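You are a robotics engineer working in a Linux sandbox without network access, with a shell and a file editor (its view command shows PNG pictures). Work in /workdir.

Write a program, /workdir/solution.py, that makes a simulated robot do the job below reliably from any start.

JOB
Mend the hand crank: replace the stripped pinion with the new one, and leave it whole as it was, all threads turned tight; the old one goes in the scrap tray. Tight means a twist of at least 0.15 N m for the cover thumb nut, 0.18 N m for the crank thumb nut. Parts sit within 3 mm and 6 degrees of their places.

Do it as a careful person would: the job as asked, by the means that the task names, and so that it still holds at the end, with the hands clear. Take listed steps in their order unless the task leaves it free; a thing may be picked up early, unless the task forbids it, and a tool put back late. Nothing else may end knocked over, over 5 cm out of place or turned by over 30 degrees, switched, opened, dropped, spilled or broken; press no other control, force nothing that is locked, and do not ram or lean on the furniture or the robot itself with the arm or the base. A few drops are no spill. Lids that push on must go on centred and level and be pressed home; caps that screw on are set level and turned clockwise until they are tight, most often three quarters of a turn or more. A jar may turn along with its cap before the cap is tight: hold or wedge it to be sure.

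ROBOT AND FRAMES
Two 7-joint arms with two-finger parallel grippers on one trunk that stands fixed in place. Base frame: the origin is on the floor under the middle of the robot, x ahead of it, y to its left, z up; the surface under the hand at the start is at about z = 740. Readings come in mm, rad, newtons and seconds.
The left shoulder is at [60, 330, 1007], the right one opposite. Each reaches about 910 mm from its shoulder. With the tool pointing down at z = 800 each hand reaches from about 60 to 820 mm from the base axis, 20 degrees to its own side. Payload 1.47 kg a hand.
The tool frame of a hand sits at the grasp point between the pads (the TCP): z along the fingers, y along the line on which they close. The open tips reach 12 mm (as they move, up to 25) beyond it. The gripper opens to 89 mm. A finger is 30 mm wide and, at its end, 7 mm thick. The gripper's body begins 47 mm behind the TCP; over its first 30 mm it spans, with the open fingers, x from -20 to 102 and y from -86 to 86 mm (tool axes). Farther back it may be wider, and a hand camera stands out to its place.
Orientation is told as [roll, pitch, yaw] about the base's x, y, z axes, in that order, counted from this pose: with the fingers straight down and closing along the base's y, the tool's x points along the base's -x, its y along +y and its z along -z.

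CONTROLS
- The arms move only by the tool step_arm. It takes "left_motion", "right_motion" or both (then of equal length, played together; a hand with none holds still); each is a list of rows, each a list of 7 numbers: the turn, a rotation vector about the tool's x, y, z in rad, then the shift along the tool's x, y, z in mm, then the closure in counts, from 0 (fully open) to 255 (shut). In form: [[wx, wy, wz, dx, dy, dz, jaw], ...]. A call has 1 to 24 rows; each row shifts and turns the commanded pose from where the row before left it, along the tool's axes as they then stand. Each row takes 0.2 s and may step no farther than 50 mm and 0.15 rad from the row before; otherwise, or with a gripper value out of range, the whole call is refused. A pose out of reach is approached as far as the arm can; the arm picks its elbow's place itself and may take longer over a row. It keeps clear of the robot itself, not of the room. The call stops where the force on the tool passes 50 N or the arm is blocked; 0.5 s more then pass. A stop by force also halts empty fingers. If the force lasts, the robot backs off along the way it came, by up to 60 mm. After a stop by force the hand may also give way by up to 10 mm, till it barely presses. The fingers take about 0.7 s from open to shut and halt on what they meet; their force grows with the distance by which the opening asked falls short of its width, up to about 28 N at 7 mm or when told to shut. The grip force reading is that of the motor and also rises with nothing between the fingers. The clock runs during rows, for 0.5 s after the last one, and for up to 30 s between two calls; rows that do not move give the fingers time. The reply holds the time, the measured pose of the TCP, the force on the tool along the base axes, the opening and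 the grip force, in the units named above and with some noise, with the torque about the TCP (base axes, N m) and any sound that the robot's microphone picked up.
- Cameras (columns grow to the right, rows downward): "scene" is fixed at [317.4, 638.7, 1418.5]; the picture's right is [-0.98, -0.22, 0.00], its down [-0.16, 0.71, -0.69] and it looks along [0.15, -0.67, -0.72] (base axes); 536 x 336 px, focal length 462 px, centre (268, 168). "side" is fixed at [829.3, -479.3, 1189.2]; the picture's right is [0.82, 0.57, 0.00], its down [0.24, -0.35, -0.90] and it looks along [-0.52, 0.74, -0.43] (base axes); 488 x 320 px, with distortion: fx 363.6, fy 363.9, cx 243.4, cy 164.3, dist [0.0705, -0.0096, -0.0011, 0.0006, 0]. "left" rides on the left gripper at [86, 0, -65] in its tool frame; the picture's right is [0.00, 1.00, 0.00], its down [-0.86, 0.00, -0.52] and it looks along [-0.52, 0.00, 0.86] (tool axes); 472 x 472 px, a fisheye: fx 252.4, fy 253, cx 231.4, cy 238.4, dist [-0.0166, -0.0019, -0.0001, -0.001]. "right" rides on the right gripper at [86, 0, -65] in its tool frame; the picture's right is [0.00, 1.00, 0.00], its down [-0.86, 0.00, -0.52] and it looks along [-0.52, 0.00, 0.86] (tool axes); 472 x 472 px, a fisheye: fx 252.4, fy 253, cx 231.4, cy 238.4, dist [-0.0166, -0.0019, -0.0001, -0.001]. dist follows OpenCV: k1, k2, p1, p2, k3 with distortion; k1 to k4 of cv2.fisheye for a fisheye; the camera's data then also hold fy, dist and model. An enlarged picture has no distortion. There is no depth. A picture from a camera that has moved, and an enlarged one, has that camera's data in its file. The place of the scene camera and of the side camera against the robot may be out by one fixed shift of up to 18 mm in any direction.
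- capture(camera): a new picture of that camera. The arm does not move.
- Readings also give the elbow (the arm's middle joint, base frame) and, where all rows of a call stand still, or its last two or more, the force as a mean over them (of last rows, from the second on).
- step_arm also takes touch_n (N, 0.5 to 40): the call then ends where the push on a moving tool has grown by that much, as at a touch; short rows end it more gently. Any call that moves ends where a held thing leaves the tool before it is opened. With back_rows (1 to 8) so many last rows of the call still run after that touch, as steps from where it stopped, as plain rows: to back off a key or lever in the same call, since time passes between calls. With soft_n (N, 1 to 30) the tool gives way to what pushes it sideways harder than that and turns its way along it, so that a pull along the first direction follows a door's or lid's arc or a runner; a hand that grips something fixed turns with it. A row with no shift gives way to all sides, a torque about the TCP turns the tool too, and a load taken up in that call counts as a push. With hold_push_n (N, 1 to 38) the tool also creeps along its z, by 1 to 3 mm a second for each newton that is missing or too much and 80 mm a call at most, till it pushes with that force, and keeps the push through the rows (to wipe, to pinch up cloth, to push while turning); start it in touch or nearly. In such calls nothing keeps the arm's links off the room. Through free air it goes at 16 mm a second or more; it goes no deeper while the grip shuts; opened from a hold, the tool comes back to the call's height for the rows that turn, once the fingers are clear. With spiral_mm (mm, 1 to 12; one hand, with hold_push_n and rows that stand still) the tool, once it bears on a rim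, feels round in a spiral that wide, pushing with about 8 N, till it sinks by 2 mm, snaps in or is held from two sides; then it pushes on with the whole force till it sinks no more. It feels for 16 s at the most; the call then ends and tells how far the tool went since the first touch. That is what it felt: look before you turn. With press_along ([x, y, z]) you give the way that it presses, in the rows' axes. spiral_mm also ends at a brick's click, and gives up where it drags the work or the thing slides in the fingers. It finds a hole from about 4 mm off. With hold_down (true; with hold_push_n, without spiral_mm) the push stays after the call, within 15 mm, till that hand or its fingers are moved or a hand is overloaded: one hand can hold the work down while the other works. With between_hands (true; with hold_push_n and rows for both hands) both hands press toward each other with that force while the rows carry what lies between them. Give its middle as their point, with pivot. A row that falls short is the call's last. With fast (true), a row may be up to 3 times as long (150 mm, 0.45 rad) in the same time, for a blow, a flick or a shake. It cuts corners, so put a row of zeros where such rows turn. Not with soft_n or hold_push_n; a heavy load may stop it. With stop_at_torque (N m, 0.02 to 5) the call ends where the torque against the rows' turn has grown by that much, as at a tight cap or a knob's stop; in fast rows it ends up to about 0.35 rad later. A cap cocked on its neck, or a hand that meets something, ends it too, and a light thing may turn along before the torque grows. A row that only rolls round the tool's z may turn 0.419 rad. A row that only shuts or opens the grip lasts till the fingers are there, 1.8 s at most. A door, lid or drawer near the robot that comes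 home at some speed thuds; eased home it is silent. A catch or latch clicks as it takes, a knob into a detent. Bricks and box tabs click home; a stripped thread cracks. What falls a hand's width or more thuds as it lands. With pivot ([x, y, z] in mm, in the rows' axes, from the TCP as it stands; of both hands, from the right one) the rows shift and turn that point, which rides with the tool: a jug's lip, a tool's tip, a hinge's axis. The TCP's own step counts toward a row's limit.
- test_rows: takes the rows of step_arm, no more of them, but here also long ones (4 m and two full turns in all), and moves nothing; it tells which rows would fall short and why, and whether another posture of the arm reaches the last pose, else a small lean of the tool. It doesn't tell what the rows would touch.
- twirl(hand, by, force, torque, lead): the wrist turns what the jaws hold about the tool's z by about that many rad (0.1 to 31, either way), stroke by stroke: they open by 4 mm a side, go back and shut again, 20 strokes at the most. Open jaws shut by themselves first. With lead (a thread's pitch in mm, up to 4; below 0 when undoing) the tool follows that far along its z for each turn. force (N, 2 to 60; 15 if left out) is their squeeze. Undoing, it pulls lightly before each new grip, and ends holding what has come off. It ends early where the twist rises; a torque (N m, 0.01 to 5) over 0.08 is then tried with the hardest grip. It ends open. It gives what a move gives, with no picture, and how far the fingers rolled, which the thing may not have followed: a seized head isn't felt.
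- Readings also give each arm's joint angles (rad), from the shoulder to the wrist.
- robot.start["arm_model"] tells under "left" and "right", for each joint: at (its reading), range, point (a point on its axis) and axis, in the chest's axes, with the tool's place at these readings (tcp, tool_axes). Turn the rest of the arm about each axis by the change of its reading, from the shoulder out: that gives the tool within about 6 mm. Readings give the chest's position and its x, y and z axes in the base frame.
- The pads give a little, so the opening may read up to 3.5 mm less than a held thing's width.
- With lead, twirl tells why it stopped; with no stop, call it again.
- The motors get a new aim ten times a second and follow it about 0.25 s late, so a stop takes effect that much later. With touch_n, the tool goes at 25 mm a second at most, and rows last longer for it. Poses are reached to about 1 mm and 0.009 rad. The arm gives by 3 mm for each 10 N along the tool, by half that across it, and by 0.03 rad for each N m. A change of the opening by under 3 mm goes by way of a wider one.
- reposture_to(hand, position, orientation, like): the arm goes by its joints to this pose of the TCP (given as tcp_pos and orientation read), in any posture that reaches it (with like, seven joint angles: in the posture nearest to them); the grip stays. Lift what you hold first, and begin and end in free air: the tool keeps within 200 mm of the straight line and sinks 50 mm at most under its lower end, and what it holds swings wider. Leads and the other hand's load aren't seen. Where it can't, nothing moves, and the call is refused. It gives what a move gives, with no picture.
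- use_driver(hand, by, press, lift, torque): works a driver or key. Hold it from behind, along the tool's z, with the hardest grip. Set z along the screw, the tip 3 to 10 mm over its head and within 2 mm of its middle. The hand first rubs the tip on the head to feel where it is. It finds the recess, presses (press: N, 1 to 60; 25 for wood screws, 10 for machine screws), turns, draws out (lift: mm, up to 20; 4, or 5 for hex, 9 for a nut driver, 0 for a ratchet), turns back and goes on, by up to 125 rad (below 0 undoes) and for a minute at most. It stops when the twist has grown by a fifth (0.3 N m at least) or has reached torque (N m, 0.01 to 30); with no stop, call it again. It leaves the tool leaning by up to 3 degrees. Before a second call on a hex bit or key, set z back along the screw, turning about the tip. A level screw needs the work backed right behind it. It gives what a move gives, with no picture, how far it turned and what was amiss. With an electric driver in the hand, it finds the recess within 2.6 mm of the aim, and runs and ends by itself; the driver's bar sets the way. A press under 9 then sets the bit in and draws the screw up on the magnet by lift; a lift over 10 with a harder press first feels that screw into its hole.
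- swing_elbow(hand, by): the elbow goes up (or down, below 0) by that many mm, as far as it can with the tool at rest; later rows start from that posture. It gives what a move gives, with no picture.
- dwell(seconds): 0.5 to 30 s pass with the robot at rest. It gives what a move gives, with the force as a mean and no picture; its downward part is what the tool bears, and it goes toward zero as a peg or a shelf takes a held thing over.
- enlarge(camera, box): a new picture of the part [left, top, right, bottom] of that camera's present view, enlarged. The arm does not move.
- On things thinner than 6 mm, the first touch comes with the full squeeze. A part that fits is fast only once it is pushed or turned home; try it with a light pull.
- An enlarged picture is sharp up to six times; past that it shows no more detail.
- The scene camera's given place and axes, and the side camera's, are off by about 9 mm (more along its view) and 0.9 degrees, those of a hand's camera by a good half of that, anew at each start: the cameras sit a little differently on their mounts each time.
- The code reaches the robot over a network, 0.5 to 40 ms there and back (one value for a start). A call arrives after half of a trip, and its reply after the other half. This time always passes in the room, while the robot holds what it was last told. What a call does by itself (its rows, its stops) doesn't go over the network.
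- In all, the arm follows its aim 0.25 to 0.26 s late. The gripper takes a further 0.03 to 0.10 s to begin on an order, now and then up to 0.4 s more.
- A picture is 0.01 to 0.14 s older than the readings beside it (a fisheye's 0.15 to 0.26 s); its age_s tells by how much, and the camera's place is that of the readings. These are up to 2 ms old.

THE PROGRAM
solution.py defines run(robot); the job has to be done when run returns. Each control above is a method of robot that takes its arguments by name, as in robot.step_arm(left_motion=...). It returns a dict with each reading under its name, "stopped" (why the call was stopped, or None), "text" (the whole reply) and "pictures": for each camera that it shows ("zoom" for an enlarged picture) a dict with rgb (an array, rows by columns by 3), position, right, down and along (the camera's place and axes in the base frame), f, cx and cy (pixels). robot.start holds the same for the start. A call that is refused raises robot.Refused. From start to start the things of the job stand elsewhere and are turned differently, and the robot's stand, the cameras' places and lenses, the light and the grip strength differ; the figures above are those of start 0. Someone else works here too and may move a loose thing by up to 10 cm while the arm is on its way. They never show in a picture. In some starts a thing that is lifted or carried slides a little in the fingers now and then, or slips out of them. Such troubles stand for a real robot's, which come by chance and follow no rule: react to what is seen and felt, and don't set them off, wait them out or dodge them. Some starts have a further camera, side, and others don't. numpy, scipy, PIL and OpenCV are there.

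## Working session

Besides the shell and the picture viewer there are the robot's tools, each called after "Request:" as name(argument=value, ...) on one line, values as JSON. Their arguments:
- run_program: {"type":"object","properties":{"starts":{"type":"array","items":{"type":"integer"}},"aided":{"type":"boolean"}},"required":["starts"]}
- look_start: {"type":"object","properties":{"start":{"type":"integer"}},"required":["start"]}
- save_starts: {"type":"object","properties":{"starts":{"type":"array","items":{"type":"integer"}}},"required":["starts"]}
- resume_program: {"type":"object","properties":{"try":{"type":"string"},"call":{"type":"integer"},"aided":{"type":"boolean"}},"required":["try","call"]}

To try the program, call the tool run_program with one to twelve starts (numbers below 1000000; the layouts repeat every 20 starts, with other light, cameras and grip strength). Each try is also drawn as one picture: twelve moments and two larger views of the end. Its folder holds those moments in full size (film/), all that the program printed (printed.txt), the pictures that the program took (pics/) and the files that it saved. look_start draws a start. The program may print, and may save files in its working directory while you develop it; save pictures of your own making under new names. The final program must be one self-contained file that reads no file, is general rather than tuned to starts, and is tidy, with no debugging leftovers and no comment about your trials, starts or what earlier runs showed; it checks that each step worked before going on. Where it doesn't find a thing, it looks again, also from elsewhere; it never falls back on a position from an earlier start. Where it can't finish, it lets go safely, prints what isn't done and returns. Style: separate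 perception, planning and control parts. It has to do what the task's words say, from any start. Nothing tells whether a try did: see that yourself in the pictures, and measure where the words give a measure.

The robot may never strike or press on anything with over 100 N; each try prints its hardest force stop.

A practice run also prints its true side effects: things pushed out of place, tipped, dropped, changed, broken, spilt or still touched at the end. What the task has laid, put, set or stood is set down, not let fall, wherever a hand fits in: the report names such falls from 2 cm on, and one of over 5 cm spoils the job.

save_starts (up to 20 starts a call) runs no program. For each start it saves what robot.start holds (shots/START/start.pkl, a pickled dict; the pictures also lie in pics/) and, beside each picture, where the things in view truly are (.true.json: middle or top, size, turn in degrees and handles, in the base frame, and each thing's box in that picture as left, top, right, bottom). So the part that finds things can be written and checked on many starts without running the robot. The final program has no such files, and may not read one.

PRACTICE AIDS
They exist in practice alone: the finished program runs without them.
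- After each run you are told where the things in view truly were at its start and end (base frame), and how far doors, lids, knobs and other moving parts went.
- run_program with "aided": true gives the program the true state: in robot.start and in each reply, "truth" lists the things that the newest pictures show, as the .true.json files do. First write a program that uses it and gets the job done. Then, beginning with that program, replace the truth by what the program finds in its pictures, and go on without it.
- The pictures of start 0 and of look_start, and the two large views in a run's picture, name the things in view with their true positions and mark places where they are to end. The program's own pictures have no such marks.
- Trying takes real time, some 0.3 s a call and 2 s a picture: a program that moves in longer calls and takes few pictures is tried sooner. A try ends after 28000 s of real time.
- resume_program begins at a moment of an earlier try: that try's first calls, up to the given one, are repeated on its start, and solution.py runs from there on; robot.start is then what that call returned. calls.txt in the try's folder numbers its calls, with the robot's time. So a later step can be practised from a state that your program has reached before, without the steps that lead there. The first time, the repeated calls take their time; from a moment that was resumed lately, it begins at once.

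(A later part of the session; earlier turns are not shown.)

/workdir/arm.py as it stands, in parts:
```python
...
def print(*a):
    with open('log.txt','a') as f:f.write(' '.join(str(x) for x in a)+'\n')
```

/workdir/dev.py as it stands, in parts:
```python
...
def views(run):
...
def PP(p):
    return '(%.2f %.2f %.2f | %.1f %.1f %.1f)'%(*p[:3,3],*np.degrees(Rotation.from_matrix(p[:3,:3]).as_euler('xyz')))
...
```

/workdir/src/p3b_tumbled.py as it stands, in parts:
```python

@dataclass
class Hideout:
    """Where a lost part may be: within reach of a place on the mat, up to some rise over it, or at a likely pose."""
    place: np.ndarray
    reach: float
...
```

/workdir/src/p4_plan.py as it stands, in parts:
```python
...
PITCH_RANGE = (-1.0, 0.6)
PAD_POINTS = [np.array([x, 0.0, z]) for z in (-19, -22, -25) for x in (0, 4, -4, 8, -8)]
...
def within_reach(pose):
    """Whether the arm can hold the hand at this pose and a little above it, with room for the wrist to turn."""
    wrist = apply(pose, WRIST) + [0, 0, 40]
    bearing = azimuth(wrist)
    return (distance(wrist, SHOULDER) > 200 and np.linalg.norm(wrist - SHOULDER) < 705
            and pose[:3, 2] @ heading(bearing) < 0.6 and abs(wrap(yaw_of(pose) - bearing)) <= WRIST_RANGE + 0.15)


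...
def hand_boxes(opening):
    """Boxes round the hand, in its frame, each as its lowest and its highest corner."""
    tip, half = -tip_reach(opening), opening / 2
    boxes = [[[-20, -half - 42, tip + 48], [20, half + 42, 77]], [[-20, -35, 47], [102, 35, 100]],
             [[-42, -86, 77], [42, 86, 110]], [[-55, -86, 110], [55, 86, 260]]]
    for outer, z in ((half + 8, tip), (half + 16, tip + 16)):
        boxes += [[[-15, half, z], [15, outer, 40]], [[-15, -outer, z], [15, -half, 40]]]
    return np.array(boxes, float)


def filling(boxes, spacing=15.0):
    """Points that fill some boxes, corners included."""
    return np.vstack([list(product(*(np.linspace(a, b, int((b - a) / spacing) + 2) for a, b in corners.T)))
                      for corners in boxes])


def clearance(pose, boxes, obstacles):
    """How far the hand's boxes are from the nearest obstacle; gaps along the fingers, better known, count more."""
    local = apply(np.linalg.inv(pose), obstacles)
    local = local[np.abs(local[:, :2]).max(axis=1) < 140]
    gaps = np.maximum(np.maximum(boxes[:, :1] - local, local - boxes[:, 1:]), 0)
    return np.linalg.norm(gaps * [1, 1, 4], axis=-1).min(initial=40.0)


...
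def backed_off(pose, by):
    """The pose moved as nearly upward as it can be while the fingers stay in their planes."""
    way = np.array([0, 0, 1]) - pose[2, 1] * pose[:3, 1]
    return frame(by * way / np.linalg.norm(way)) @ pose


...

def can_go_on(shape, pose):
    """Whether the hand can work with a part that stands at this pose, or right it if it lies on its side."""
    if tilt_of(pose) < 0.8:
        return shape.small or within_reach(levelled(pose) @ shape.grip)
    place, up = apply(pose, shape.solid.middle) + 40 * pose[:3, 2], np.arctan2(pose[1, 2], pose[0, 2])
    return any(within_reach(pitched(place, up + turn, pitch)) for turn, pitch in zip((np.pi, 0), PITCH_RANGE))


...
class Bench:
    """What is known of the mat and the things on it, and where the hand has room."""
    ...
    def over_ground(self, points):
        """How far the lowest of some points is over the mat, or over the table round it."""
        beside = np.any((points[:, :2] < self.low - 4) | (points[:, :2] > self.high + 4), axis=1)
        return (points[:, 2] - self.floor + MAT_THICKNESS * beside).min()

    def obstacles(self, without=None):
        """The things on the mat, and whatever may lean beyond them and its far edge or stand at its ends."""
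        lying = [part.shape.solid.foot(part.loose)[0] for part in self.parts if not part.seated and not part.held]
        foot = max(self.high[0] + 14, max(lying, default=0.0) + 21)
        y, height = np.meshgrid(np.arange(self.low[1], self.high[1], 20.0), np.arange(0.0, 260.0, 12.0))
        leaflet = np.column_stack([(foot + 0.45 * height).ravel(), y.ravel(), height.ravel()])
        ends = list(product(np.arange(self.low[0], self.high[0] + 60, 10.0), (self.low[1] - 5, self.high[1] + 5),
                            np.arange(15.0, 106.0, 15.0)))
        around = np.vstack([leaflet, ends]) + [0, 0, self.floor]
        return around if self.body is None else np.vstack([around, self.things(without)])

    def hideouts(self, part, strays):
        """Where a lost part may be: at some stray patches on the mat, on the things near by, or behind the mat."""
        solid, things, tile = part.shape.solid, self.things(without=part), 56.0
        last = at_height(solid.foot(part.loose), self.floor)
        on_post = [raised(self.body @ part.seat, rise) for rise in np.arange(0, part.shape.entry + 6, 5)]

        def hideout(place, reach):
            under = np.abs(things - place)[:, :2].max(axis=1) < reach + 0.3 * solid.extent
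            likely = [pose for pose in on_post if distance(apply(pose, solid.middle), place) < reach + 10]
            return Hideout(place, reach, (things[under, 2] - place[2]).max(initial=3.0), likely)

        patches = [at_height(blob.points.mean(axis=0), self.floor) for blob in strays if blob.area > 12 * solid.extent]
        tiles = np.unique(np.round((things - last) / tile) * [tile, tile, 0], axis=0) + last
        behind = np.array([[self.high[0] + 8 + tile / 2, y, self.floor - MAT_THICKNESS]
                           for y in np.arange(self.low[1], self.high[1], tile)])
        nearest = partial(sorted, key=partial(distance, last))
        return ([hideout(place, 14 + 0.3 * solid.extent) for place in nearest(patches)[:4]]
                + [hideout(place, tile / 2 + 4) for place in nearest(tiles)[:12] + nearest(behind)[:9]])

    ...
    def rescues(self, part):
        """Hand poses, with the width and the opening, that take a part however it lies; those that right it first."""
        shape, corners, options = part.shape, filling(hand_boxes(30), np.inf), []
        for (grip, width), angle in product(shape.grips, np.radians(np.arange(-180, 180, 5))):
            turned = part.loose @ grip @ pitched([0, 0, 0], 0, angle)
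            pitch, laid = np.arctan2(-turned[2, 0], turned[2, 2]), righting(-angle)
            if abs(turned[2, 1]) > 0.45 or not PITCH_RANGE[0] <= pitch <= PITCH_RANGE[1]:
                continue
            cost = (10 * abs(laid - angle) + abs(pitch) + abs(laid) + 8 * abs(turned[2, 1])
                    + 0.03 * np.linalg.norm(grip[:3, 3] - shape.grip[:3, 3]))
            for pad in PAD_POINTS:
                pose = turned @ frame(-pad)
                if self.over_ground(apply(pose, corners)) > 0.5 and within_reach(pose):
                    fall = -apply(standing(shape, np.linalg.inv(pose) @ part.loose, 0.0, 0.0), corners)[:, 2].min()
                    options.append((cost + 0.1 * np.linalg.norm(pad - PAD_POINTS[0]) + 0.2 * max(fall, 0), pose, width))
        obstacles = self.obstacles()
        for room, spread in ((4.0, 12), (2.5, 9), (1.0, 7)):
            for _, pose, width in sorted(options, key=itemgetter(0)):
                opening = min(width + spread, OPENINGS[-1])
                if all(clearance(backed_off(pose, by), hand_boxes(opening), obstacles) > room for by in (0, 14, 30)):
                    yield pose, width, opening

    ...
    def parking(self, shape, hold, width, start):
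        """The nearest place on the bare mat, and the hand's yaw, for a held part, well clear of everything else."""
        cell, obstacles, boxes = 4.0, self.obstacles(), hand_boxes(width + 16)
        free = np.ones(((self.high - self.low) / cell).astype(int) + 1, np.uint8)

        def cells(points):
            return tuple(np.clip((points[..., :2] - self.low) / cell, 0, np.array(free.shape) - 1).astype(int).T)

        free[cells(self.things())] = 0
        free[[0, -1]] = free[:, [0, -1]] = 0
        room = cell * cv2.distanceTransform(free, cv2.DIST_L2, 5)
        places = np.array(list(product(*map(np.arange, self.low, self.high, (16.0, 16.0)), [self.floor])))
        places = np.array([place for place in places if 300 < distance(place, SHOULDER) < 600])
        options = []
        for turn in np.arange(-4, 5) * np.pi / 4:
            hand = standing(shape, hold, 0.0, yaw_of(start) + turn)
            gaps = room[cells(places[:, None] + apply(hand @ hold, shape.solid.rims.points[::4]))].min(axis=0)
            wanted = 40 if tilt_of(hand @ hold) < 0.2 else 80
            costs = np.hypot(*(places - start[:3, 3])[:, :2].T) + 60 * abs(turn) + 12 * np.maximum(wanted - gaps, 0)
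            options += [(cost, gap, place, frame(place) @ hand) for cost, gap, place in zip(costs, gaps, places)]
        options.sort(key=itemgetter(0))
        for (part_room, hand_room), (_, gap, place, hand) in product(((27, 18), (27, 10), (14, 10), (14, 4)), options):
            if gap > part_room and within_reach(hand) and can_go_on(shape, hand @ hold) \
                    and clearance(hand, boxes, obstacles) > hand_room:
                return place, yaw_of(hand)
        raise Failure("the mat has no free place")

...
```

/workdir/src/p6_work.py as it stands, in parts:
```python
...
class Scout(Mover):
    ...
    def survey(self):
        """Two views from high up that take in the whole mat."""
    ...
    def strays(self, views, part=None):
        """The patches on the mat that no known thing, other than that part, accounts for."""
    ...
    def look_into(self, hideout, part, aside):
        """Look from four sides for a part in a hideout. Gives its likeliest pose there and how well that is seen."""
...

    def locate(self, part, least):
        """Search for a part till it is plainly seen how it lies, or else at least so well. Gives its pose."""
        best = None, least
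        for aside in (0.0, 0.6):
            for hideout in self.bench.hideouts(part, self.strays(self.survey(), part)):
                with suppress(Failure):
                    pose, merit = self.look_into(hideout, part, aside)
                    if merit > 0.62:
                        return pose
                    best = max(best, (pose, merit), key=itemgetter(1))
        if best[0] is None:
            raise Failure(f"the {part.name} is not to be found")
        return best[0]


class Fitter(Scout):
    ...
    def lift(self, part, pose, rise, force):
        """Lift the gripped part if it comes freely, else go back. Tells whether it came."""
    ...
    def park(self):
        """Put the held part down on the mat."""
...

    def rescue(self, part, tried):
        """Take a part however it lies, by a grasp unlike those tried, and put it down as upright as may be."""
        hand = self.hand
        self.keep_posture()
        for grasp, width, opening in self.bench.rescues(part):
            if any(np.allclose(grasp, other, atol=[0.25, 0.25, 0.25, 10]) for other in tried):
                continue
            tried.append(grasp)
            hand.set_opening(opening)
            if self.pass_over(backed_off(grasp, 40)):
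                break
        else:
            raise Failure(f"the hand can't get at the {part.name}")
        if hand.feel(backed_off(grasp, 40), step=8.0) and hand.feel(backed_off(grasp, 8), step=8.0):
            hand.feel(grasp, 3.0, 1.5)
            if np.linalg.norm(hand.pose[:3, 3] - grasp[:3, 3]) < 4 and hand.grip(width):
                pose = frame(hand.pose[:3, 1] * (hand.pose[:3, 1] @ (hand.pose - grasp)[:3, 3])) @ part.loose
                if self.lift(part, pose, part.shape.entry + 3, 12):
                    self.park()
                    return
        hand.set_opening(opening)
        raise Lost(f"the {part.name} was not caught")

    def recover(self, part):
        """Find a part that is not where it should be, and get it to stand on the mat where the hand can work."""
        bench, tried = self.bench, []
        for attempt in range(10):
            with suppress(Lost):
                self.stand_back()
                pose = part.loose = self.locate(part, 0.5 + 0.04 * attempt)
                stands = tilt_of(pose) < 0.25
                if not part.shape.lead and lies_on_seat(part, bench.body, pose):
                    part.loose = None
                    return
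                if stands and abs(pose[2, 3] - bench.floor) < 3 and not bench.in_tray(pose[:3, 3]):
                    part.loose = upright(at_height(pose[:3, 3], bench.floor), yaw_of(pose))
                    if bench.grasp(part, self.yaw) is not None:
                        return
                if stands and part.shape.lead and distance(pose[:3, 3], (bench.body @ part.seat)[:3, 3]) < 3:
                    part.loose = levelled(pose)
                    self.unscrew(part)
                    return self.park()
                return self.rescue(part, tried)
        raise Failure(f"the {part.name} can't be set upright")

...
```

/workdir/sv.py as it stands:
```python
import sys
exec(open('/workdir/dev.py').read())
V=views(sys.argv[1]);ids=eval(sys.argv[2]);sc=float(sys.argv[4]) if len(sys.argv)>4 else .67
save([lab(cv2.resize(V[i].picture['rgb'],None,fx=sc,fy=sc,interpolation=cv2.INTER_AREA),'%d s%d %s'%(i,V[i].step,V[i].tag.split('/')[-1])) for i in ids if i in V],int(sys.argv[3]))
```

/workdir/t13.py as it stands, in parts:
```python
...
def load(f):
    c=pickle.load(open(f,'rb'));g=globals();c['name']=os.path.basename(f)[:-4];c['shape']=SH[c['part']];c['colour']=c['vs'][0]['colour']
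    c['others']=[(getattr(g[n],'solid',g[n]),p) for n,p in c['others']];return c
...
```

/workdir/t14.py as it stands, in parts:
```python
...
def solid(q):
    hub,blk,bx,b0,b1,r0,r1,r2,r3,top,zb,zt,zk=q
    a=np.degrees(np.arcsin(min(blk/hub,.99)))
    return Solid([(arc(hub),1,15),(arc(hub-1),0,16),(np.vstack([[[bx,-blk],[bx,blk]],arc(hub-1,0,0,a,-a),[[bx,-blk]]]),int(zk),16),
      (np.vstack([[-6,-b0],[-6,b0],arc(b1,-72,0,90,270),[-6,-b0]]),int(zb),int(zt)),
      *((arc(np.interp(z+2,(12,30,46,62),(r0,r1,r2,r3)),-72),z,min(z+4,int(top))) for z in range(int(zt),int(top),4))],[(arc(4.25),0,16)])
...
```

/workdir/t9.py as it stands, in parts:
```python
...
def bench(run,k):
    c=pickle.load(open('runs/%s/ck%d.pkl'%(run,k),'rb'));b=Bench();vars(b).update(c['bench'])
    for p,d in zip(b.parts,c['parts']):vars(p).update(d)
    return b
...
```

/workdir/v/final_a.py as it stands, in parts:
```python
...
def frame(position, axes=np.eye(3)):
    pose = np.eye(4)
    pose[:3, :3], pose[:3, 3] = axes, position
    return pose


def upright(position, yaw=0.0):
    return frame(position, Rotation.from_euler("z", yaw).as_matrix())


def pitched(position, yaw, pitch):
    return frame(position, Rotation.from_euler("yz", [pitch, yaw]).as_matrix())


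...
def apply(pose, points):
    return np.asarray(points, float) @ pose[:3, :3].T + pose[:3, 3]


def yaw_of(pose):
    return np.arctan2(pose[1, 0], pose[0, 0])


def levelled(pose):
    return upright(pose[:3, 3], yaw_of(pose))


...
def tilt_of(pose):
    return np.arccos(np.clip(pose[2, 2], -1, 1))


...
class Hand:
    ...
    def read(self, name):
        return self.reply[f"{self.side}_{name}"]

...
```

```bash
cd /workdir && cat dev.py build.sh; grep -n "locate\|!!" runs/031_start206/log.txt | tail -12; cat > t18.py <<'EOF'
exec(open('/workdir/dev.py').read())
import time
def bench_of(run,tag='locate',k=-1):
    V=views(run);d=[v for v in V.values() if tag in v.tag][k].d;b=Bench()
    for k in('body','tray','floor','colour','low','high','clutter'):setattr(b,k,d[k])
    for p,l in zip(b.parts,d['loose']):p.loose=l
    return b,d
if __name__=='__main__':
    b,d=bench_of('031_start206')
    print(b.low,b.high,b.floor,PP(b.body),[ (p.name,p.loose is not None and PP(p.loose)) for p in b.parts])
    for t in d['truth']:print(t['name'],t.get('centre'),t.get('size'),t.get('turn'),t.get('tilt'))
EOF
python3 t18.py
```

```text
import glob,pickle
for f in sorted(glob.glob('/workdir/src/p[1-4]*.py')): exec(compile(open(f).read(),f,'exec'))
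from PIL import Image
DOWN=np.diag([-1.,1,-1])
def load(d):return pickle.load(open(d+'/log.pkl','rb'))
def tool_of(p):return frame(p['tcp'],Rotation.from_euler('xyz',p['ori']).as_matrix()@DOWN)
def mk(p,mount=np.eye(4)):return View(p,mount,(tool_of(p),p['width']))
def T(L,name):
    for p in L:
        for t in p['truth'] or []:
            if t['name']==name:return t
def draw(view,edges,pose,scale=2,img=None,col=(255,0,255)):
    im=cv2.resize(np.ascontiguousarray(view.picture['rgb']),None,fx=scale,fy=scale,interpolation=cv2.INTER_CUBIC) if img is None else img
    P=apply(pose,edges.points);u=edges.facing(pose,view.camera[:3,3])&view.shows(P)
    for q in view.project(P[u]):cv2.circle(im,tuple(np.round((q*scale-.5)*8).astype(int)),int(8*max(1,scale*.6)),col,-1,cv2.LINE_AA,3)
    return im
def ortho(view,pose,z,mid,half,cell,tick=10):
    g=level_grid([*mid,z],int(half/cell),cell);g=g[::-1]
    im=np.clip(np.exp(view.sample(view.project(apply(pose,g))))-20,0,255)
    im=(255*(im/255)**.7).astype(np.uint8).copy();n=len(g)
    for k in range(-200,200,tick):
        c=int(round((k-g[0,0,0])/cell));r=int(round((g[0,0,1]-k)/cell))
        if 0<=c<n:cv2.putText(im,str(k),(c-8,12),0,.35,(0,255,255))
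        if 0<=r<n:cv2.putText(im,str(k),(0,r+3),0,.35,(0,255,255))
        for k2 in range(-200,200,tick):
            r=int(round((g[0,0,1]-k2)/cell))
            if 0<=c<n and 0<=r<n:cv2.drawMarker(im,(c,r),(255,0,0),0,5)
    return im
def save(ims,cols,name='v/a.png'):
    h=max(i.shape[0] for i in ims);w=max(i.shape[1] for i in ims);rows=-(-len(ims)//cols)
    M=np.zeros((h*rows,w*cols,3),np.uint8)
    for k,i in enumerate(ims):M[k//cols*h:k//cols*h+i.shape[0],k%cols*w:k%cols*w+i.shape[1]]=i
    Image.fromarray(M).save('/workdir/'+name)
np.set_printoptions(precision=2,suppress=True,linewidth=200)

def views(run):
    out={}
    with open('/workdir/runs/%s/views.pkl'%run,'rb') as f:
        while True:
            try:d=pickle.load(f)
            except EOFError:break
            d['picture']['rgb']=cv2.imdecode(d['picture']['rgb'],1)
            v=View(d['picture'],d['mount'],d['hand'],d['opening']);v.d=d;v.run=run;v.tag='/'.join(x.split(':')[0] for x in d['stack']);v.step=d['step'];out[d['id']]=v
    return out
def lab(im,t):
    im=np.ascontiguousarray(im).copy();cv2.putText(im,t,(3,14),0,.45,(255,255,0));return im
def PP(p):
    return '(%.2f %.2f %.2f | %.1f %.1f %.1f)'%(*p[:3,3],*np.degrees(Rotation.from_matrix(p[:3,:3]).as_euler('xyz')))
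gam=lambda im,g=.6:(255*(im/255.)**g).astype(np.uint8)
def fitin(im,n=380):
    s=n/max(im.shape[:2]);return cv2.resize(im,None,fx=s,fy=s,interpolation=cv2.INTER_AREA)
#!/bin/bash
cd /workdir; cat $(LC_ALL=C ls src/p*.py) > solution.py; [ "$1" = final ] || cat hooks.py >> solution.py; python3 -c "import solution" && wc -l solution.py
130: 169.0 #114    !! set_down Lost chaos in take_off/park/set_down
136: 173.1 #117  > locate crank thumb nut 0.50
227: 515.5 #296  < locate  = (653.0 207.1 740.1 | 0.5 -0.4 21.8)
229: 515.5 #296   !! rescue Failure the hand can't get at the crank thumb nut in recover/rescue
[ 328. -250.] [624. 528.] 752.1 (531.40 192.02 752.10 | 0.0 0.0 -122.2) [('crank thumb nut', '(575.39 207.51 752.10 | 0.0 0.0 -164.6)'), ('crank arm', False), ('cover thumb nut', False), ('cover thumb nut', False), ('gear cover', False), ('stripped pinion', False), ('new pinion', '(366.40 -41.20 752.10 | 0.0 0.0 0.0)')]
hand crank body [531.0, 192.0, 796.0] [168.0, 100.0, 88.0] None 0
new pinion [367.0, -40.0, 760.0] [24.0, 24.0, 16.0] None 0
gear cover [525.0, 182.0, 793.0] [109.0, 99.0, 34.0] None 0
crank arm [546.0, 215.0, 843.0] [114.0, 26.0, 63.0] None 3
cover thumb nut [472.0, 175.0, 806.0] [25.0, 25.0, 14.0] None 0
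cover thumb nut [541.0, 132.0, 806.0] [25.0, 25.0, 14.0] None 0
crank thumb nut [653.0, 208.0, 747.0] [27.0, 27.0, 14.0] None 0
scrap None [104.0, 74.0] None None
hand crank leaflet [781.0, 135.0, 873.0] [420.0, 193.0, 265.0] None 0
hand crank board [475.0, 140.0, 755.0] [800.0, 310.0, 31.0] None 0
folded blue shorts [420.0, -572.0, 763.0] [223.0, 200.0, 15.0] None 0
folded blue shorts [406.0, -581.0, 747.0] [223.0, 200.0, 15.0] None 0
scrap tray [497.0, -83.0, 763.0] [110.0, 80.0, 22.0] None 0
```

```bash
cd /workdir && cat > t19.py <<'EOF'
from t18 import *
b,d=bench_of('031_start206');part=b.crank_nut;part.loose=upright([653,207.1,740.1]);shape=part.shape
corners=filling(hand_boxes(30),np.inf)
n=0;res=[]
things=b.things();obs=b.obstacles()
around=obs[:len(obs)-len(things)]
for (grip,width),angle in product(shape.grips,np.radians(np.arange(-180,180,5))):
    turned=part.loose@grip@pitched([0,0,0],0,angle);pitch=np.arctan2(-turned[2,0],turned[2,2])
    if abs(turned[2,1])>.45 or not PITCH_RANGE[0]<=pitch<=PITCH_RANGE[1]:continue
    for pad in PAD_POINTS:
        pose=turned@frame(-pad)
        g=b.over_ground(apply(pose,corners));r=within_reach(pose)
        if g>.5 and r:
            bx=hand_boxes(width+7)
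            res.append((round(np.degrees(yaw_of(pose))),round(np.degrees(pitch)),pad,g,min(clearance(backed_off(pose,by),bx,around) for by in(0,14,30)),min(clearance(backed_off(pose,by),bx,things) for by in(0,14,30))))
print(len(res))
best={}
for r in res:
    k=r[0],r[1]
    if k not in best or min(r[4:])>min(best[k][4:]):best[k]=r
for y in sorted({k[0] for k in best}):print(y,' '.join('%d:%.0f/%.0f'%(k[1],best[k][4],best[k][5]) for k in sorted(best) if k[0]==y and k[1]%10==0))
EOF
python3 t19.py; python3 sv.py 031_start206 "[1,2]" 2 1.2 2>&1 | tail -2; ls runs/031_start206
```

```text
1914
-165 -20:0/3 -10:0/3 0:1/0 10:1/0 20:0/0 30:7/0
-150 -30:0/3 -20:0/3 -10:0/3 0:0/0 10:0/0 20:0/0 30:0/0
-135 -30:0/3 -20:0/3 -10:0/0 0:0/0 10:0/0 20:0/0 30:2/0
-120 -50:0/3 -40:0/3 -30:0/3 -20:0/0 -10:0/0 0:0/0 10:0/0 20:0/0 30:0/0
-105 -50:0/3 -40:0/0 -30:0/0 -20:0/0 -10:0/0 0:0/0 10:0/0 20:0/2 30:0/3
-90 -50:0/0 -40:0/0 -30:0/0 -20:0/0 -10:0/0 0:0/0 10:0/3 20:0/3 30:0/3
-75 -50:0/0 -40:0/0 -30:0/0 -20:0/0 -10:0/0 0:0/3 10:0/3 20:0/3 30:0/3
-60 -50:0/0 -40:0/0 -30:0/0 -20:0/0 -10:0/0 0:0/3 10:0/3 20:0/3 30:0/3
-45 -50:6/0 -40:0/0 -30:3/0 -20:0/0 -10:0/3 0:0/3 10:0/3 20:0/3
-30 -50:8/0 -40:3/0 -30:5/0 -20:0/0 -10:0/3 0:0/3 10:0/4 20:0/4
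-15 -50:11/0 -40:4/0 -30:7/0 -20:0/0 -10:0/3 0:0/3 10:0/3 20:0/3
0 -50:25/0 -40:13/0 -30:11/0 -20:0/0 -10:0/0 0:0/3 10:0/3 20:0/3
15 -50:14/0 -40:3/0 -30:7/0 -20:0/0 -10:0/0 0:0/3 10:0/3 20:0/3
30 -50:7/0 -40:3/0 -30:0/0 -20:0/0 -10:0/0 0:0/0 10:0/3 20:0/3 30:0/3
45 -50:3/0 -40:2/0 -30:2/0 -20:0/0 -10:0/0 0:0/0 10:0/0 20:0/3 30:0/3
60 -50:2/0 -40:0/0 -30:0/0 -20:0/0 -10:0/0 0:0/0 10:0/0 20:0/0 30:0/3
75 -50:0/0 -40:0/0 -30:0/3 -20:0/2 -10:0/0 0:0/0 10:0/0 20:0/0 30:0/0
90 -50:0/3 -40:0/3 -30:0/3 -20:0/3 -10:0/3 0:0/0 10:0/0 20:0/0 30:0/0
105 -40:0/3 -30:0/3 -20:0/3 -10:0/3 0:0/3 10:0/0 20:0/0 30:0/0
120 -30:0/3 -20:0/3 -10:0/3 0:0/3 10:0/0 20:0/0 30:0/0
135 -20:0/3 -10:0/0 0:0/0 10:0/0 20:0/0 30:3/0
150 30:5/0
calls.txt
ck0.pkl
ck1.pkl
film
film.png
log.txt
printed.txt
solution.py
tumbled.pkl
views.pkl
```

```bash
cd /workdir && ls shots | head -30; python3 - <<'EOF'
import json,glob
for s in range(20):
    f=glob.glob('/workdir/shots/%d/pics/*scene*.true.json'%s)
    if not f:continue
    T=json.load(open(f[0]));T=T if isinstance(T,list) else T.get('things',T)
    L=[t for t in T if 'leaflet' in t['name']];B=[t for t in T if 'board' in t['name']]
    if L and B:
        l,b=L[0],B[0]
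        print(s,{k:v for k,v in l.items() if k not in('name','box')},b['centre'],b.get('turn'))
EOF
```

```text
0
1
10
11
12
13
14
15
16
17
18
19
2
3
4
5
6
7
8
9
0 {'centre': [725.0, 82.0, 873.0], 'size': [420.0, 193.0, 265.0], 'yaw': -96.0, 'tilt': 0, 'foot_top_z': [740.0, 1005.0]} [425.0, 90.0, 755.0] None
1 {'centre': [727.0, 93.0, 873.0], 'size': [420.0, 193.0, 265.0], 'yaw': -98.0, 'tilt': 0, 'foot_top_z': [740.0, 1005.0]} [425.0, 90.0, 755.0] None
2 {'centre': [734.0, 101.0, 873.0], 'size': [420.0, 193.0, 265.0], 'yaw': -92.0, 'tilt': 0, 'foot_top_z': [740.0, 1005.0]} [425.0, 90.0, 755.0] None
3 {'centre': [721.0, 218.0, 873.0], 'size': [420.0, 193.0, 265.0], 'yaw': -87.0, 'tilt': 0, 'foot_top_z': [740.0, 1005.0]} [425.0, 190.0, 755.0] None
4 {'centre': [859.0, 126.0, 873.0], 'size': [420.0, 193.0, 265.0], 'yaw': -94.0, 'tilt': 0, 'foot_top_z': [740.0, 1005.0]} [575.0, 140.0, 755.0] None
5 {'centre': [767.0, 193.0, 873.0], 'size': [420.0, 193.0, 265.0], 'yaw': -93.0, 'tilt': 0, 'foot_top_z': [740.0, 1005.0]} [475.0, 140.0, 755.0] None
7 {'centre': [878.0, 229.0, 873.0], 'size': [420.0, 193.0, 265.0], 'yaw': -79.0, 'tilt': 0, 'foot_top_z': [740.0, 1005.0]} [575.0, 240.0, 755.0] None
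8 {'centre': [731.0, 201.0, 873.0], 'size': [420.0, 193.0, 265.0], 'yaw': -90.0, 'tilt': 0, 'foot_top_z': [740.0, 1005.0]} [462.0, 190.0, 755.0] None
10 {'centre': [749.0, 79.0, 873.0], 'size': [420.0, 193.0, 265.0], 'yaw': -89.0, 'tilt': 0, 'foot_top_z': [740.0, 1005.0]} [425.0, 90.0, 755.0] None
12 {'centre': [842.0, 215.0, 873.0], 'size': [420.0, 193.0, 265.0], 'yaw': -90.0, 'tilt': 0, 'foot_top_z': [740.0, 1005.0]} [575.0, 140.0, 755.0] None
13 {'centre': [785.0, 21.0, 873.0], 'size': [420.0, 193.0, 265.0], 'yaw': -89.0, 'tilt': 0, 'foot_top_z': [740.0, 1005.0]} [475.0, 40.0, 755.0] None
14 {'centre': [781.0, 68.0, 873.0], 'size': [420.0, 193.0, 265.0], 'yaw': -101.0, 'tilt': 0, 'foot_top_z': [740.0, 1005.0]} [475.0, 40.0, 755.0] None
15 {'centre': [732.0, 179.0, 873.0], 'size': [420.0, 193.0, 265.0], 'yaw': -80.0, 'tilt': 0, 'foot_top_z': [740.0, 1005.0]} [425.0, 190.0, 755.0] None
17 {'centre': [747.0, 266.0, 873.0], 'size': [420.0, 193.0, 265.0], 'yaw': -89.0, 'tilt': 0, 'foot_top_z': [740.0, 1005.0]} [475.0, 190.0, 755.0] None
18 {'centre': [718.0, 169.0, 873.0], 'size': [420.0, 193.0, 265.0], 'yaw': -83.0, 'tilt': 0, 'foot_top_z': [740.0, 1005.0]} [425.0, 140.0, 755.0] None
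```

```bash
cd /workdir && grep -n "hardest" runs/031_start201/log.txt | awk '{print $1,$2,$3,$(NF-3),$(NF-2),$(NF-1),$NF}' | awk '!s[$NF $(NF-1)]++' | head; grep -n -i "hardest" runs/031_start201/log.txt | head -2 | cut -c1-400; grep -n "hardest" runs/031_start201/calls.txt | head -3; sed -n '1,3p' runs/031_start201/calls.txt | cut -c1-200; grep -l "hardest press" runs/*/log.txt | head -20
```

```text
895:1910.3 #1146 . so far: 41 N
898:1912.5 #1147 . so far: 46 N
895:1910.3 #1146   . r5 touch=3.0 [609.4, 148.0, 774.0] [ 0.04  0.99 -2.7 ] F [0.0, 0.1, 1.0] T 0.01 w 35.6 j [ 1.3  1.1 -0.7 -0.4]  the left forearm leant on something, up to 42 N hardest press of base, trunk or arm so far: 41 N
898:1912.5 #1147   . r5 touch=10 [606.8, 153.9, 807.5] [ 0.01  0.99 -2.72] F [0.5, 0.6, -0.7] T 0.01 w 35.6 j [ 1.3  0.9 -0.6 -0.5]  the left forearm leant on something, up to 46 N hardest press of base, trunk or arm so far: 46 N
1 2.8 s step_arm
2 6.5 s reposture_to
3 7.3 s step_arm
runs/031_start201/log.txt
```

```bash
cd /workdir && sed -n '884,905p' runs/031_start201/log.txt | cut -c1-250; grep -c "leant" runs/*/log.txt | grep -v ":0"; grep "leant" runs/031_start201/log.txt | cut -c1-220 | head -12; python3 - <<'EOF'
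from t18 import *
b,d=bench_of('031_start201',k=-1)
print(b.low,b.high,b.floor,PP(b.body))
for t in d['truth']:print(t['name'],t.get('centre'),t.get('size'),t.get('yaw'),t.get('tilt'))
EOF
```

```text
1882.6 #1134   . r9  [636.3, 141.4, 971.1] [-0.   -0.    2.82] F [-0.2, 0.4, 0.9] T 0.02 w 88.7 j [0.2 0.5 0.2 0. ]  
1886.0 #1137   . r9  [613.2, 145.6, 897.4] [0.   0.   1.63] F [0.3, -0.6, 0.0] T 0.03 w 88.7 j [ 0.   0.5  0.3 -1.1]  
1886.7 #1138   . r1  [613.0, 145.8, 886.8] [-0.    0.    1.63] F [-0.1, 0.4, 0.4] T 0.01 w 88.7 j [ 0.   0.5  0.3 -1.1]  
1887.7 #1140   < find_tumbled v274 PINION [613. 149.] H3 m=0.63 err 1 tilt 173/0 z8 = (624.0 161.0 756.0 | -177.0 -5.8 -6.1)
1887.7 #1140  < locate  = (624.0 161.0 756.0 | -177.0 -5.8 -6.1)
1887.7 #1140  > rescue stripped pinion [(620.4 159.2 770.3 | -3.2 3.9 -167.1)]
1900.7 #1141   . r1  [612.9, 145.6, 886.8] [-0.    0.    1.63] F [-0.5, 0.8, 0.0] T 0.0 w 35.6 j [ 0.   0.5  0.3 -1.1]  
1905.6 #1142   . r21  [607.5, 153.6, 809.9] [ 0.02  0.99 -2.7 ] F [0.1, 0.4, -0.5] T -0.01 w 35.6 j [ 1.2  0.9 -0.6 -0.6]  
1906.3 #1143   . r1  [607.6, 153.1, 806.4] [ 0.01  0.99 -2.71] F [0.6, 1.2, -1.0] T -0.01 w 35.6 j [ 1.2  0.9 -0.6 -0.6]  
1907.0 #1144   . r1 touch=4.0 [607.6, 153.1, 806.6] [ 0.02  0.99 -2.71] F [-0.1, -0.6, 0.0] T 0.0 w 35.6 j [ 1.2  0.9 -0.6 -0.6]  
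1908.8 #1145   . r4 touch=4.0 [607.7, 152.9, 773.9] [ 0.01  0.99 -2.72] F [-0.3, -0.7, -0.1] T 0.03 w 35.6 j [ 1.3  1.1 -0.6 -0.4]  
1910.3 #1146   . r5 touch=3.0 [609.4, 148.0, 774.0] [ 0.04  0.99 -2.7 ] F [0.0, 0.1, 1.0] T 0.01 w 35.6 j [ 1.3  1.1 -0.7 -0.4]  the left forearm leant on something, up to 42 N hardest press of base, trunk or arm so far: 41 N
1910.3 #1146   !! rescue Lost the stripped pinion was not caught in recover/rescue
1910.3 #1146  > stand_back 
1912.5 #1147   . r5 touch=10 [606.8, 153.9, 807.5] [ 0.01  0.99 -2.72] F [0.5, 0.6, -0.7] T 0.01 w 35.6 j [ 1.3  0.9 -0.6 -0.5]  the left forearm leant on something, up to 46 N hardest press of base, trunk or arm so far: 46 N
1913.6 #1148   . r3  [605.9, 154.6, 913.4] [ 0.01  0.99 -2.72] F [0.4, 0.2, 0.0] T -0.03 w 35.6 j [ 1.2  0.6 -0.5 -1. ]  hardest press of base, trunk or arm so far: 46 N
1914.7 #1149   . r1  [606.4, 154.9, 914.3] [ 0.01  0.99 -2.72] F [1.1, -0.2, -0.6] T 0.01 w 88.4 j [ 1.2  0.6 -0.5 -1. ]  hardest press of base, trunk or arm so far: 46 N
1914.7 #1149  > locate stripped pinion 0.58
1914.7 #1149   > survey 
1915.4 #1150    . r1  [606.0, 155.1, 921.6] [ 0.01  0.99 -2.72] F [0.2, 0.0, -0.8] T 0.0 w 88.4 j [ 1.2  0.6 -0.5 -1. ]  hardest press of base, trunk or arm so far: 46 N
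1918.3 #1151    . r11  [391.7, 258.4, 1007.9] [ 0.    0.   -3.14] F [-0.2, -0.3, 0.6] T -0.02 w 88.4 j [-0.7  0.1  1.  -2.8]  hardest press of base, trunk or arm so far: 46 N
1923.6 #1154    . r14  [394.1, -70.3, 1006.9] [ 0.   -0.   -3.14] F [0.8, -0.1, 0.2] T 0.0 w 88.4 j [ 0.8  0.9  0.3 -2.2]  left hand out of reach, approached as far as the arm can: row 14 (row 14: joint 6 at its end (1 is at the shoulder); short by 9
runs/031_start201/log.txt:2
1910.3 #1146   . r5 touch=3.0 [609.4, 148.0, 774.0] [ 0.04  0.99 -2.7 ] F [0.0, 0.1, 1.0] T 0.01 w 35.6 j [ 1.3  1.1 -0.7 -0.4]  the left forearm leant on something, up to 42 N hardest press of base, trunk or arm so far:
1912.5 #1147   . r5 touch=10 [606.8, 153.9, 807.5] [ 0.01  0.99 -2.72] F [0.5, 0.6, -0.7] T 0.01 w 35.6 j [ 1.3  0.9 -0.6 -0.5]  the left forearm leant on something, up to 46 N hardest press of base, trunk or arm so far:
[ 279. -299.] [577. 481.] 752.0 (344.44 101.75 752.00 | 0.0 0.0 -74.1)
hand crank body [345.0, 102.0, 796.0] [168.0, 100.0, 88.0] -74.0 0
large gear [344.0, 103.0, 795.0] [71.0, 71.0, 34.0] -74.0 0
new pinion [527.0, 5.0, 760.0] [24.0, 24.0, 16.0] -40.0 0
gear cover [488.0, -91.0, 769.0] [109.0, 99.0, 34.0] -74.0 0
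crank arm [440.0, 182.0, 782.0] [114.0, 26.0, 63.0] -74.0 4
cover thumb nut [485.0, 324.0, 759.0] [25.0, 25.0, 14.0] -128.0 0
cover thumb nut [471.0, 53.0, 759.0] [25.0, 25.0, 14.0] 153.0 0
crank thumb nut [519.0, 150.0, 759.0] [27.0, 27.0, 14.0] -133.0 0
stripped pinion [624.0, 162.0, 748.0] [24.0, 24.0, 16.0] -174.0 0
scrap None [104.0, 74.0] -86.0 None
hand crank leaflet [731.0, 93.0, 873.0] [420.0, 193.0, 265.0] -98.0 0
hand crank board [425.0, 90.0, 755.0] [800.0, 310.0, 31.0] -90.0 0
folded blue shorts [370.0, -622.0, 763.0] [223.0, 200.0, 15.0] -90.0 0
folded blue shorts [356.0, -630.0, 747.0] [223.0, 200.0, 15.0] -91.0 0
scrap tray [370.0, -106.0, 763.0] [110.0, 80.0, 22.0] -86.0 0
blue shorts [596.0, -445.0, 771.0] None None None
```

```bash
cd /workdir && cp -r src src_bak_031 && python3 - <<'EOF'
import re
p='src/p4_plan.py';s=open(p).read()
def rep(a,b):
    global s
    assert s.count(a)==1,(s.count(a),a)
    s=s.replace(a,b)
rep('''             [[-42, -86, 77], [42, 86, 110]], [[-55, -86, 110], [55, 86, 260]]]''',
'''             [[-42, -86, 77], [42, 86, 110]], [[-55, -86, 110], [55, 86, 220]], [[-115, -115, 220], [115, 115, 320]]]''')
rep('"""Boxes round the hand, in its frame, each','"""Boxes round the hand and the wrist, in the hand\'s frame, each')
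rep('''def can_go_on(shape, pose):
    """Whether the hand can work with a part that stands at this pose, or right it if it lies on its side."""
    if tilt_of(pose) < 0.8:
        return shape.small or within_reach(levelled(pose) @ shape.grip)
''','''def can_go_on(shape, pose, obstacles):
    """Whether the hand can work with a part that stands about at this pose, or right it if it lies on its side."""
    if tilt_of(pose) < 0.8:
        grasps = (levelled(pose) @ upright([0, 0, 0], turn) @ shape.grip for turn in (-0.1, 0.1))
        return shape.small or all(within_reach(grasp) and clearance(grasp, hand_boxes(shape.width + 11), obstacles) > 6
                                  for grasp in grasps)
''')
rep('''            if gap > part_room and within_reach(hand) and can_go_on(shape, hand @ hold) \\
                    and clearance(hand, boxes, obstacles) > hand_room:''','''            if (gap > part_room and within_reach(hand) and clearance(hand, boxes, obstacles) > hand_room
                    and can_go_on(shape, hand @ hold, obstacles)):''')
rep('''    def obstacles(self, without=None):
        """The things on the mat, and whatever may lean beyond them and its far edge or stand at its ends."""''',
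'''    def obstacles(self, without=None, leeway=0.0):
        """The things on the mat, and whatever may stand at its ends or lean, some leeway off, behind it."""''')
rep('''        foot = max(self.high[0] + 14, max(lying, default=0.0) + 21)
''','''        foot = max(self.high[0] + 12, max(lying, default=0.0) + 20) + leeway
''')
rep('(foot + 0.45 * height)','(foot + 0.6 * height)')
rep('''        obstacles = self.obstacles()
        for room, spread in ((4.0, 12), (2.5, 9), (1.0, 7)):
            for _, pose, width in sorted(options, key=itemgetter(0)):
''','''        options.sort(key=itemgetter(0))
        for room, spread, leeway in ((4.0, 12, 0), (2.5, 9, 0), (1.0, 7, 0), (2.5, 9, 25)):
            obstacles = self.obstacles(leeway=leeway)
            for _, pose, width in options:
''')
rep('''        return ([hideout(place, 14 + 0.3 * solid.extent) for place in nearest(patches)[:4]]
                + [hideout(place, tile / 2 + 4) for place in nearest(tiles)[:12] + nearest(behind)[:9]])''',
'''        return ([hideout(place, 14 + 0.3 * solid.extent) for place in nearest(patches)[:4]]
                + [hideout(place, tile / 2 + 4) for place in nearest(nearest(tiles)[:12] + nearest(behind)[:9])])''')
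open(p,'w').write(s)
p='src/p6_work.py';s=open(p).read()
rep('''    def locate(self, part, least):
        """Search for a part till it is plainly seen how it lies, or else at least so well. Gives its pose."""
        best = None, least
        for aside in (0.0, 0.6):
            for hideout in self.bench.hideouts(part, self.strays(self.survey(), part)):
                with suppress(Failure):
                    pose, merit = self.look_into(hideout, part, aside)
                    if merit > 0.62:
                        return pose
                    best = max(best, (pose, merit), key=itemgetter(1))
''','''    def locate(self, part, misses):
        """Search for a part till it is plainly seen, the more plainly the more grasps have missed. Gives its pose."""
        best = None, min(0.5 + 0.04 * misses, PLAINLY_SEEN)
        for aside in (0.0, 0.6):
            for hideout in self.bench.hideouts(part, self.strays(self.survey(), part)):
                with suppress(Failure):
                    best = max(best, self.look_into(hideout, part, aside), key=itemgetter(1))
                if best[1] > PLAINLY_SEEN + 0.04 * max(misses - 1, 0):
                    break
            if best[1] > PLAINLY_SEEN:
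                break
''')
rep('''                if self.lift(part, pose, part.shape.entry + 3, 12):
                    self.park()
                    return
''','''                if self.lift(part, pose, part.shape.entry + 3, 12):
                    missed.clear()
                    return self.park()
''')
rep('''    def rescue(self, part, tried):
        """Take a part however it lies, by a grasp unlike those tried, and put it down as upright as may be."""''',
'''    def rescue(self, part, missed):
        """Take a part however it lies, by a grasp unlike those that missed, and put it down as upright as may be."""''')
rep('for other in tried):','for other in missed):')
rep('            tried.append(grasp)','            missed.append(grasp)')
rep('''        bench, tried = self.bench, []
        for attempt in range(10):''','''        bench, missed = self.bench, []
        for _ in range(10):''')
rep('self.locate(part, 0.5 + 0.04 * attempt)','self.locate(part, len(missed))')
rep('return self.rescue(part, tried)','return self.rescue(part, missed)')
open(p,'w').write(s)
p='src/p3b_tumbled.py';s=open(p).read()
rep('''

@dataclass
class Hideout:''','''

PLAINLY_SEEN = 0.62


@dataclass
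class Hideout:''')
open(p,'w').write(s)
EOF
cat > t19.py <<'EOF'
from t18 import *
b,d=bench_of('031_start206');part=b.crank_nut;part.loose=upright([653,207.1,740.1])
t0=time.time();print([(PP(x[0]),x[2]) for x in islice(b.rescues(part),3)],time.time()-t0)
b,d=bench_of('031_start201');part=b.old_pinion
for t in(0,180):
    part.loose=frame([624,162,740+(16 if t else 0)],Rotation.from_euler('x',t,degrees=True).as_matrix())
    t0=time.time();print([(PP(x[0]),x[2]) for x in islice(b.rescues(part),3)],time.time()-t0)
EOF
python3 t19.py; cat t9.py | head -40
```

```text
[('(651.26 206.63 774.35 | 0.0 -5.0 -165.0)', 35.7), ('(651.00 206.56 771.36 | 0.0 -5.0 -165.0)', 33.7), ('(651.26 206.63 774.35 | 0.0 -5.0 -165.0)', 33.7)] 18.129542589187622
[('(616.27 159.93 768.00 | 0.0 0.0 -165.0)', 35.8), ('(616.27 159.93 771.00 | 0.0 0.0 -165.0)', 35.8), ('(618.15 160.43 768.61 | 0.0 -5.0 -165.0)', 35.8)] 2.4427437782287598
[('(606.44 166.71 767.62 | -0.0 -55.0 -15.0)', 35.8), ('(608.25 171.09 767.62 | -0.0 -55.0 -30.0)', 35.8), ('(613.17 155.75 771.65 | 0.0 30.0 -150.0)', 35.8)] 1.9034738540649414
import time
exec(open('/workdir/dev.py').read())
def bench(run,k):
    c=pickle.load(open('runs/%s/ck%d.pkl'%(run,k),'rb'));b=Bench();vars(b).update(c['bench'])
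    for p,d in zip(b.parts,c['parts']):vars(p).update(d)
    return b
def tm(name,f):
    t=time.time();r=f();print('%s %.2fs'%(name,time.time()-t),end=' ');return r
for run in('019_start21','019_start26'):
    b=bench(run,1);print(tm('ft',lambda:np.round(b.free_turn(b.crank_nut),2)),len(b.obstacles()))
    for k,part in((2,1),(3,2),(5,4),(6,5)):
        b=bench(run,k);p=b.parts[part];g=tm('grasp',lambda:b.grasp(p,0.));print(PP(g),'clr %.1f'%clearance(g,hand_boxes(p.shape.width+11),b.obstacles(p)),end=' ')
        if p.shape.lead:print(np.round(b.free_turn(p),2),end=' ')
        hold=np.linalg.inv(g)@b.pose_of(p);p.held=True;print(holds_well(p.shape,hold),tm('park',lambda:b.parking(p.shape,hold,p.shape.width,g)))
    print(tm('scrap',lambda:b.scrapping(p.shape,hold,0.)),PP(b.tray))
    b=bench(run,7);pl=b.parking(PINION,hold,24,g)[0]
    for part,rot in((0,[0,np.pi,0]),(0,[np.pi/2,0,0]),(6,[0,np.pi/2,0]),(1,[np.pi/2,0,0]),(4,[np.pi,0,0]),(2,[.3,.2,0])):
        p=b.parts[part];keep=p.loose;T_=twist([0,0,0,*rot]);sk=apply(T_,p.shape.solid.skin);p.loose=frame(pl-at_height(apply(T_,p.shape.solid.middle),sk[:,2].min()))@T_
        r=tm('resc',lambda:next(b.rescues(p),None))
        if r:
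            hold2=np.linalg.inv(r[0])@p.loose;print(PP(r[0]),end=" ");p.held=True;pk=tm('park',lambda:b.parking(p.shape,hold2,r[1],r[0]));p.held=False;s=standing(p.shape,hold2,*pk)
            print(p.name,r[1:],'->',PP(s),'tilt %.0f'%np.degrees(tilt_of(s@hold2)),'tips %.1f'%(apply(s,filling(hand_boxes(r[1])))[:,2].min()-b.floor))
        else:print(p.name,None)
        p.loose=keep
    R=tm('relief',lambda:Relief(b.obstacles(),b.floor+12));bulk=tm('fill',lambda:filling(hand_boxes(40)));w=tm('route',lambda:R.route(sweep(g,upright(pl+[0,0,28]),1.,12),bulk,25));print([round(x[2,3]) for x in w])
```

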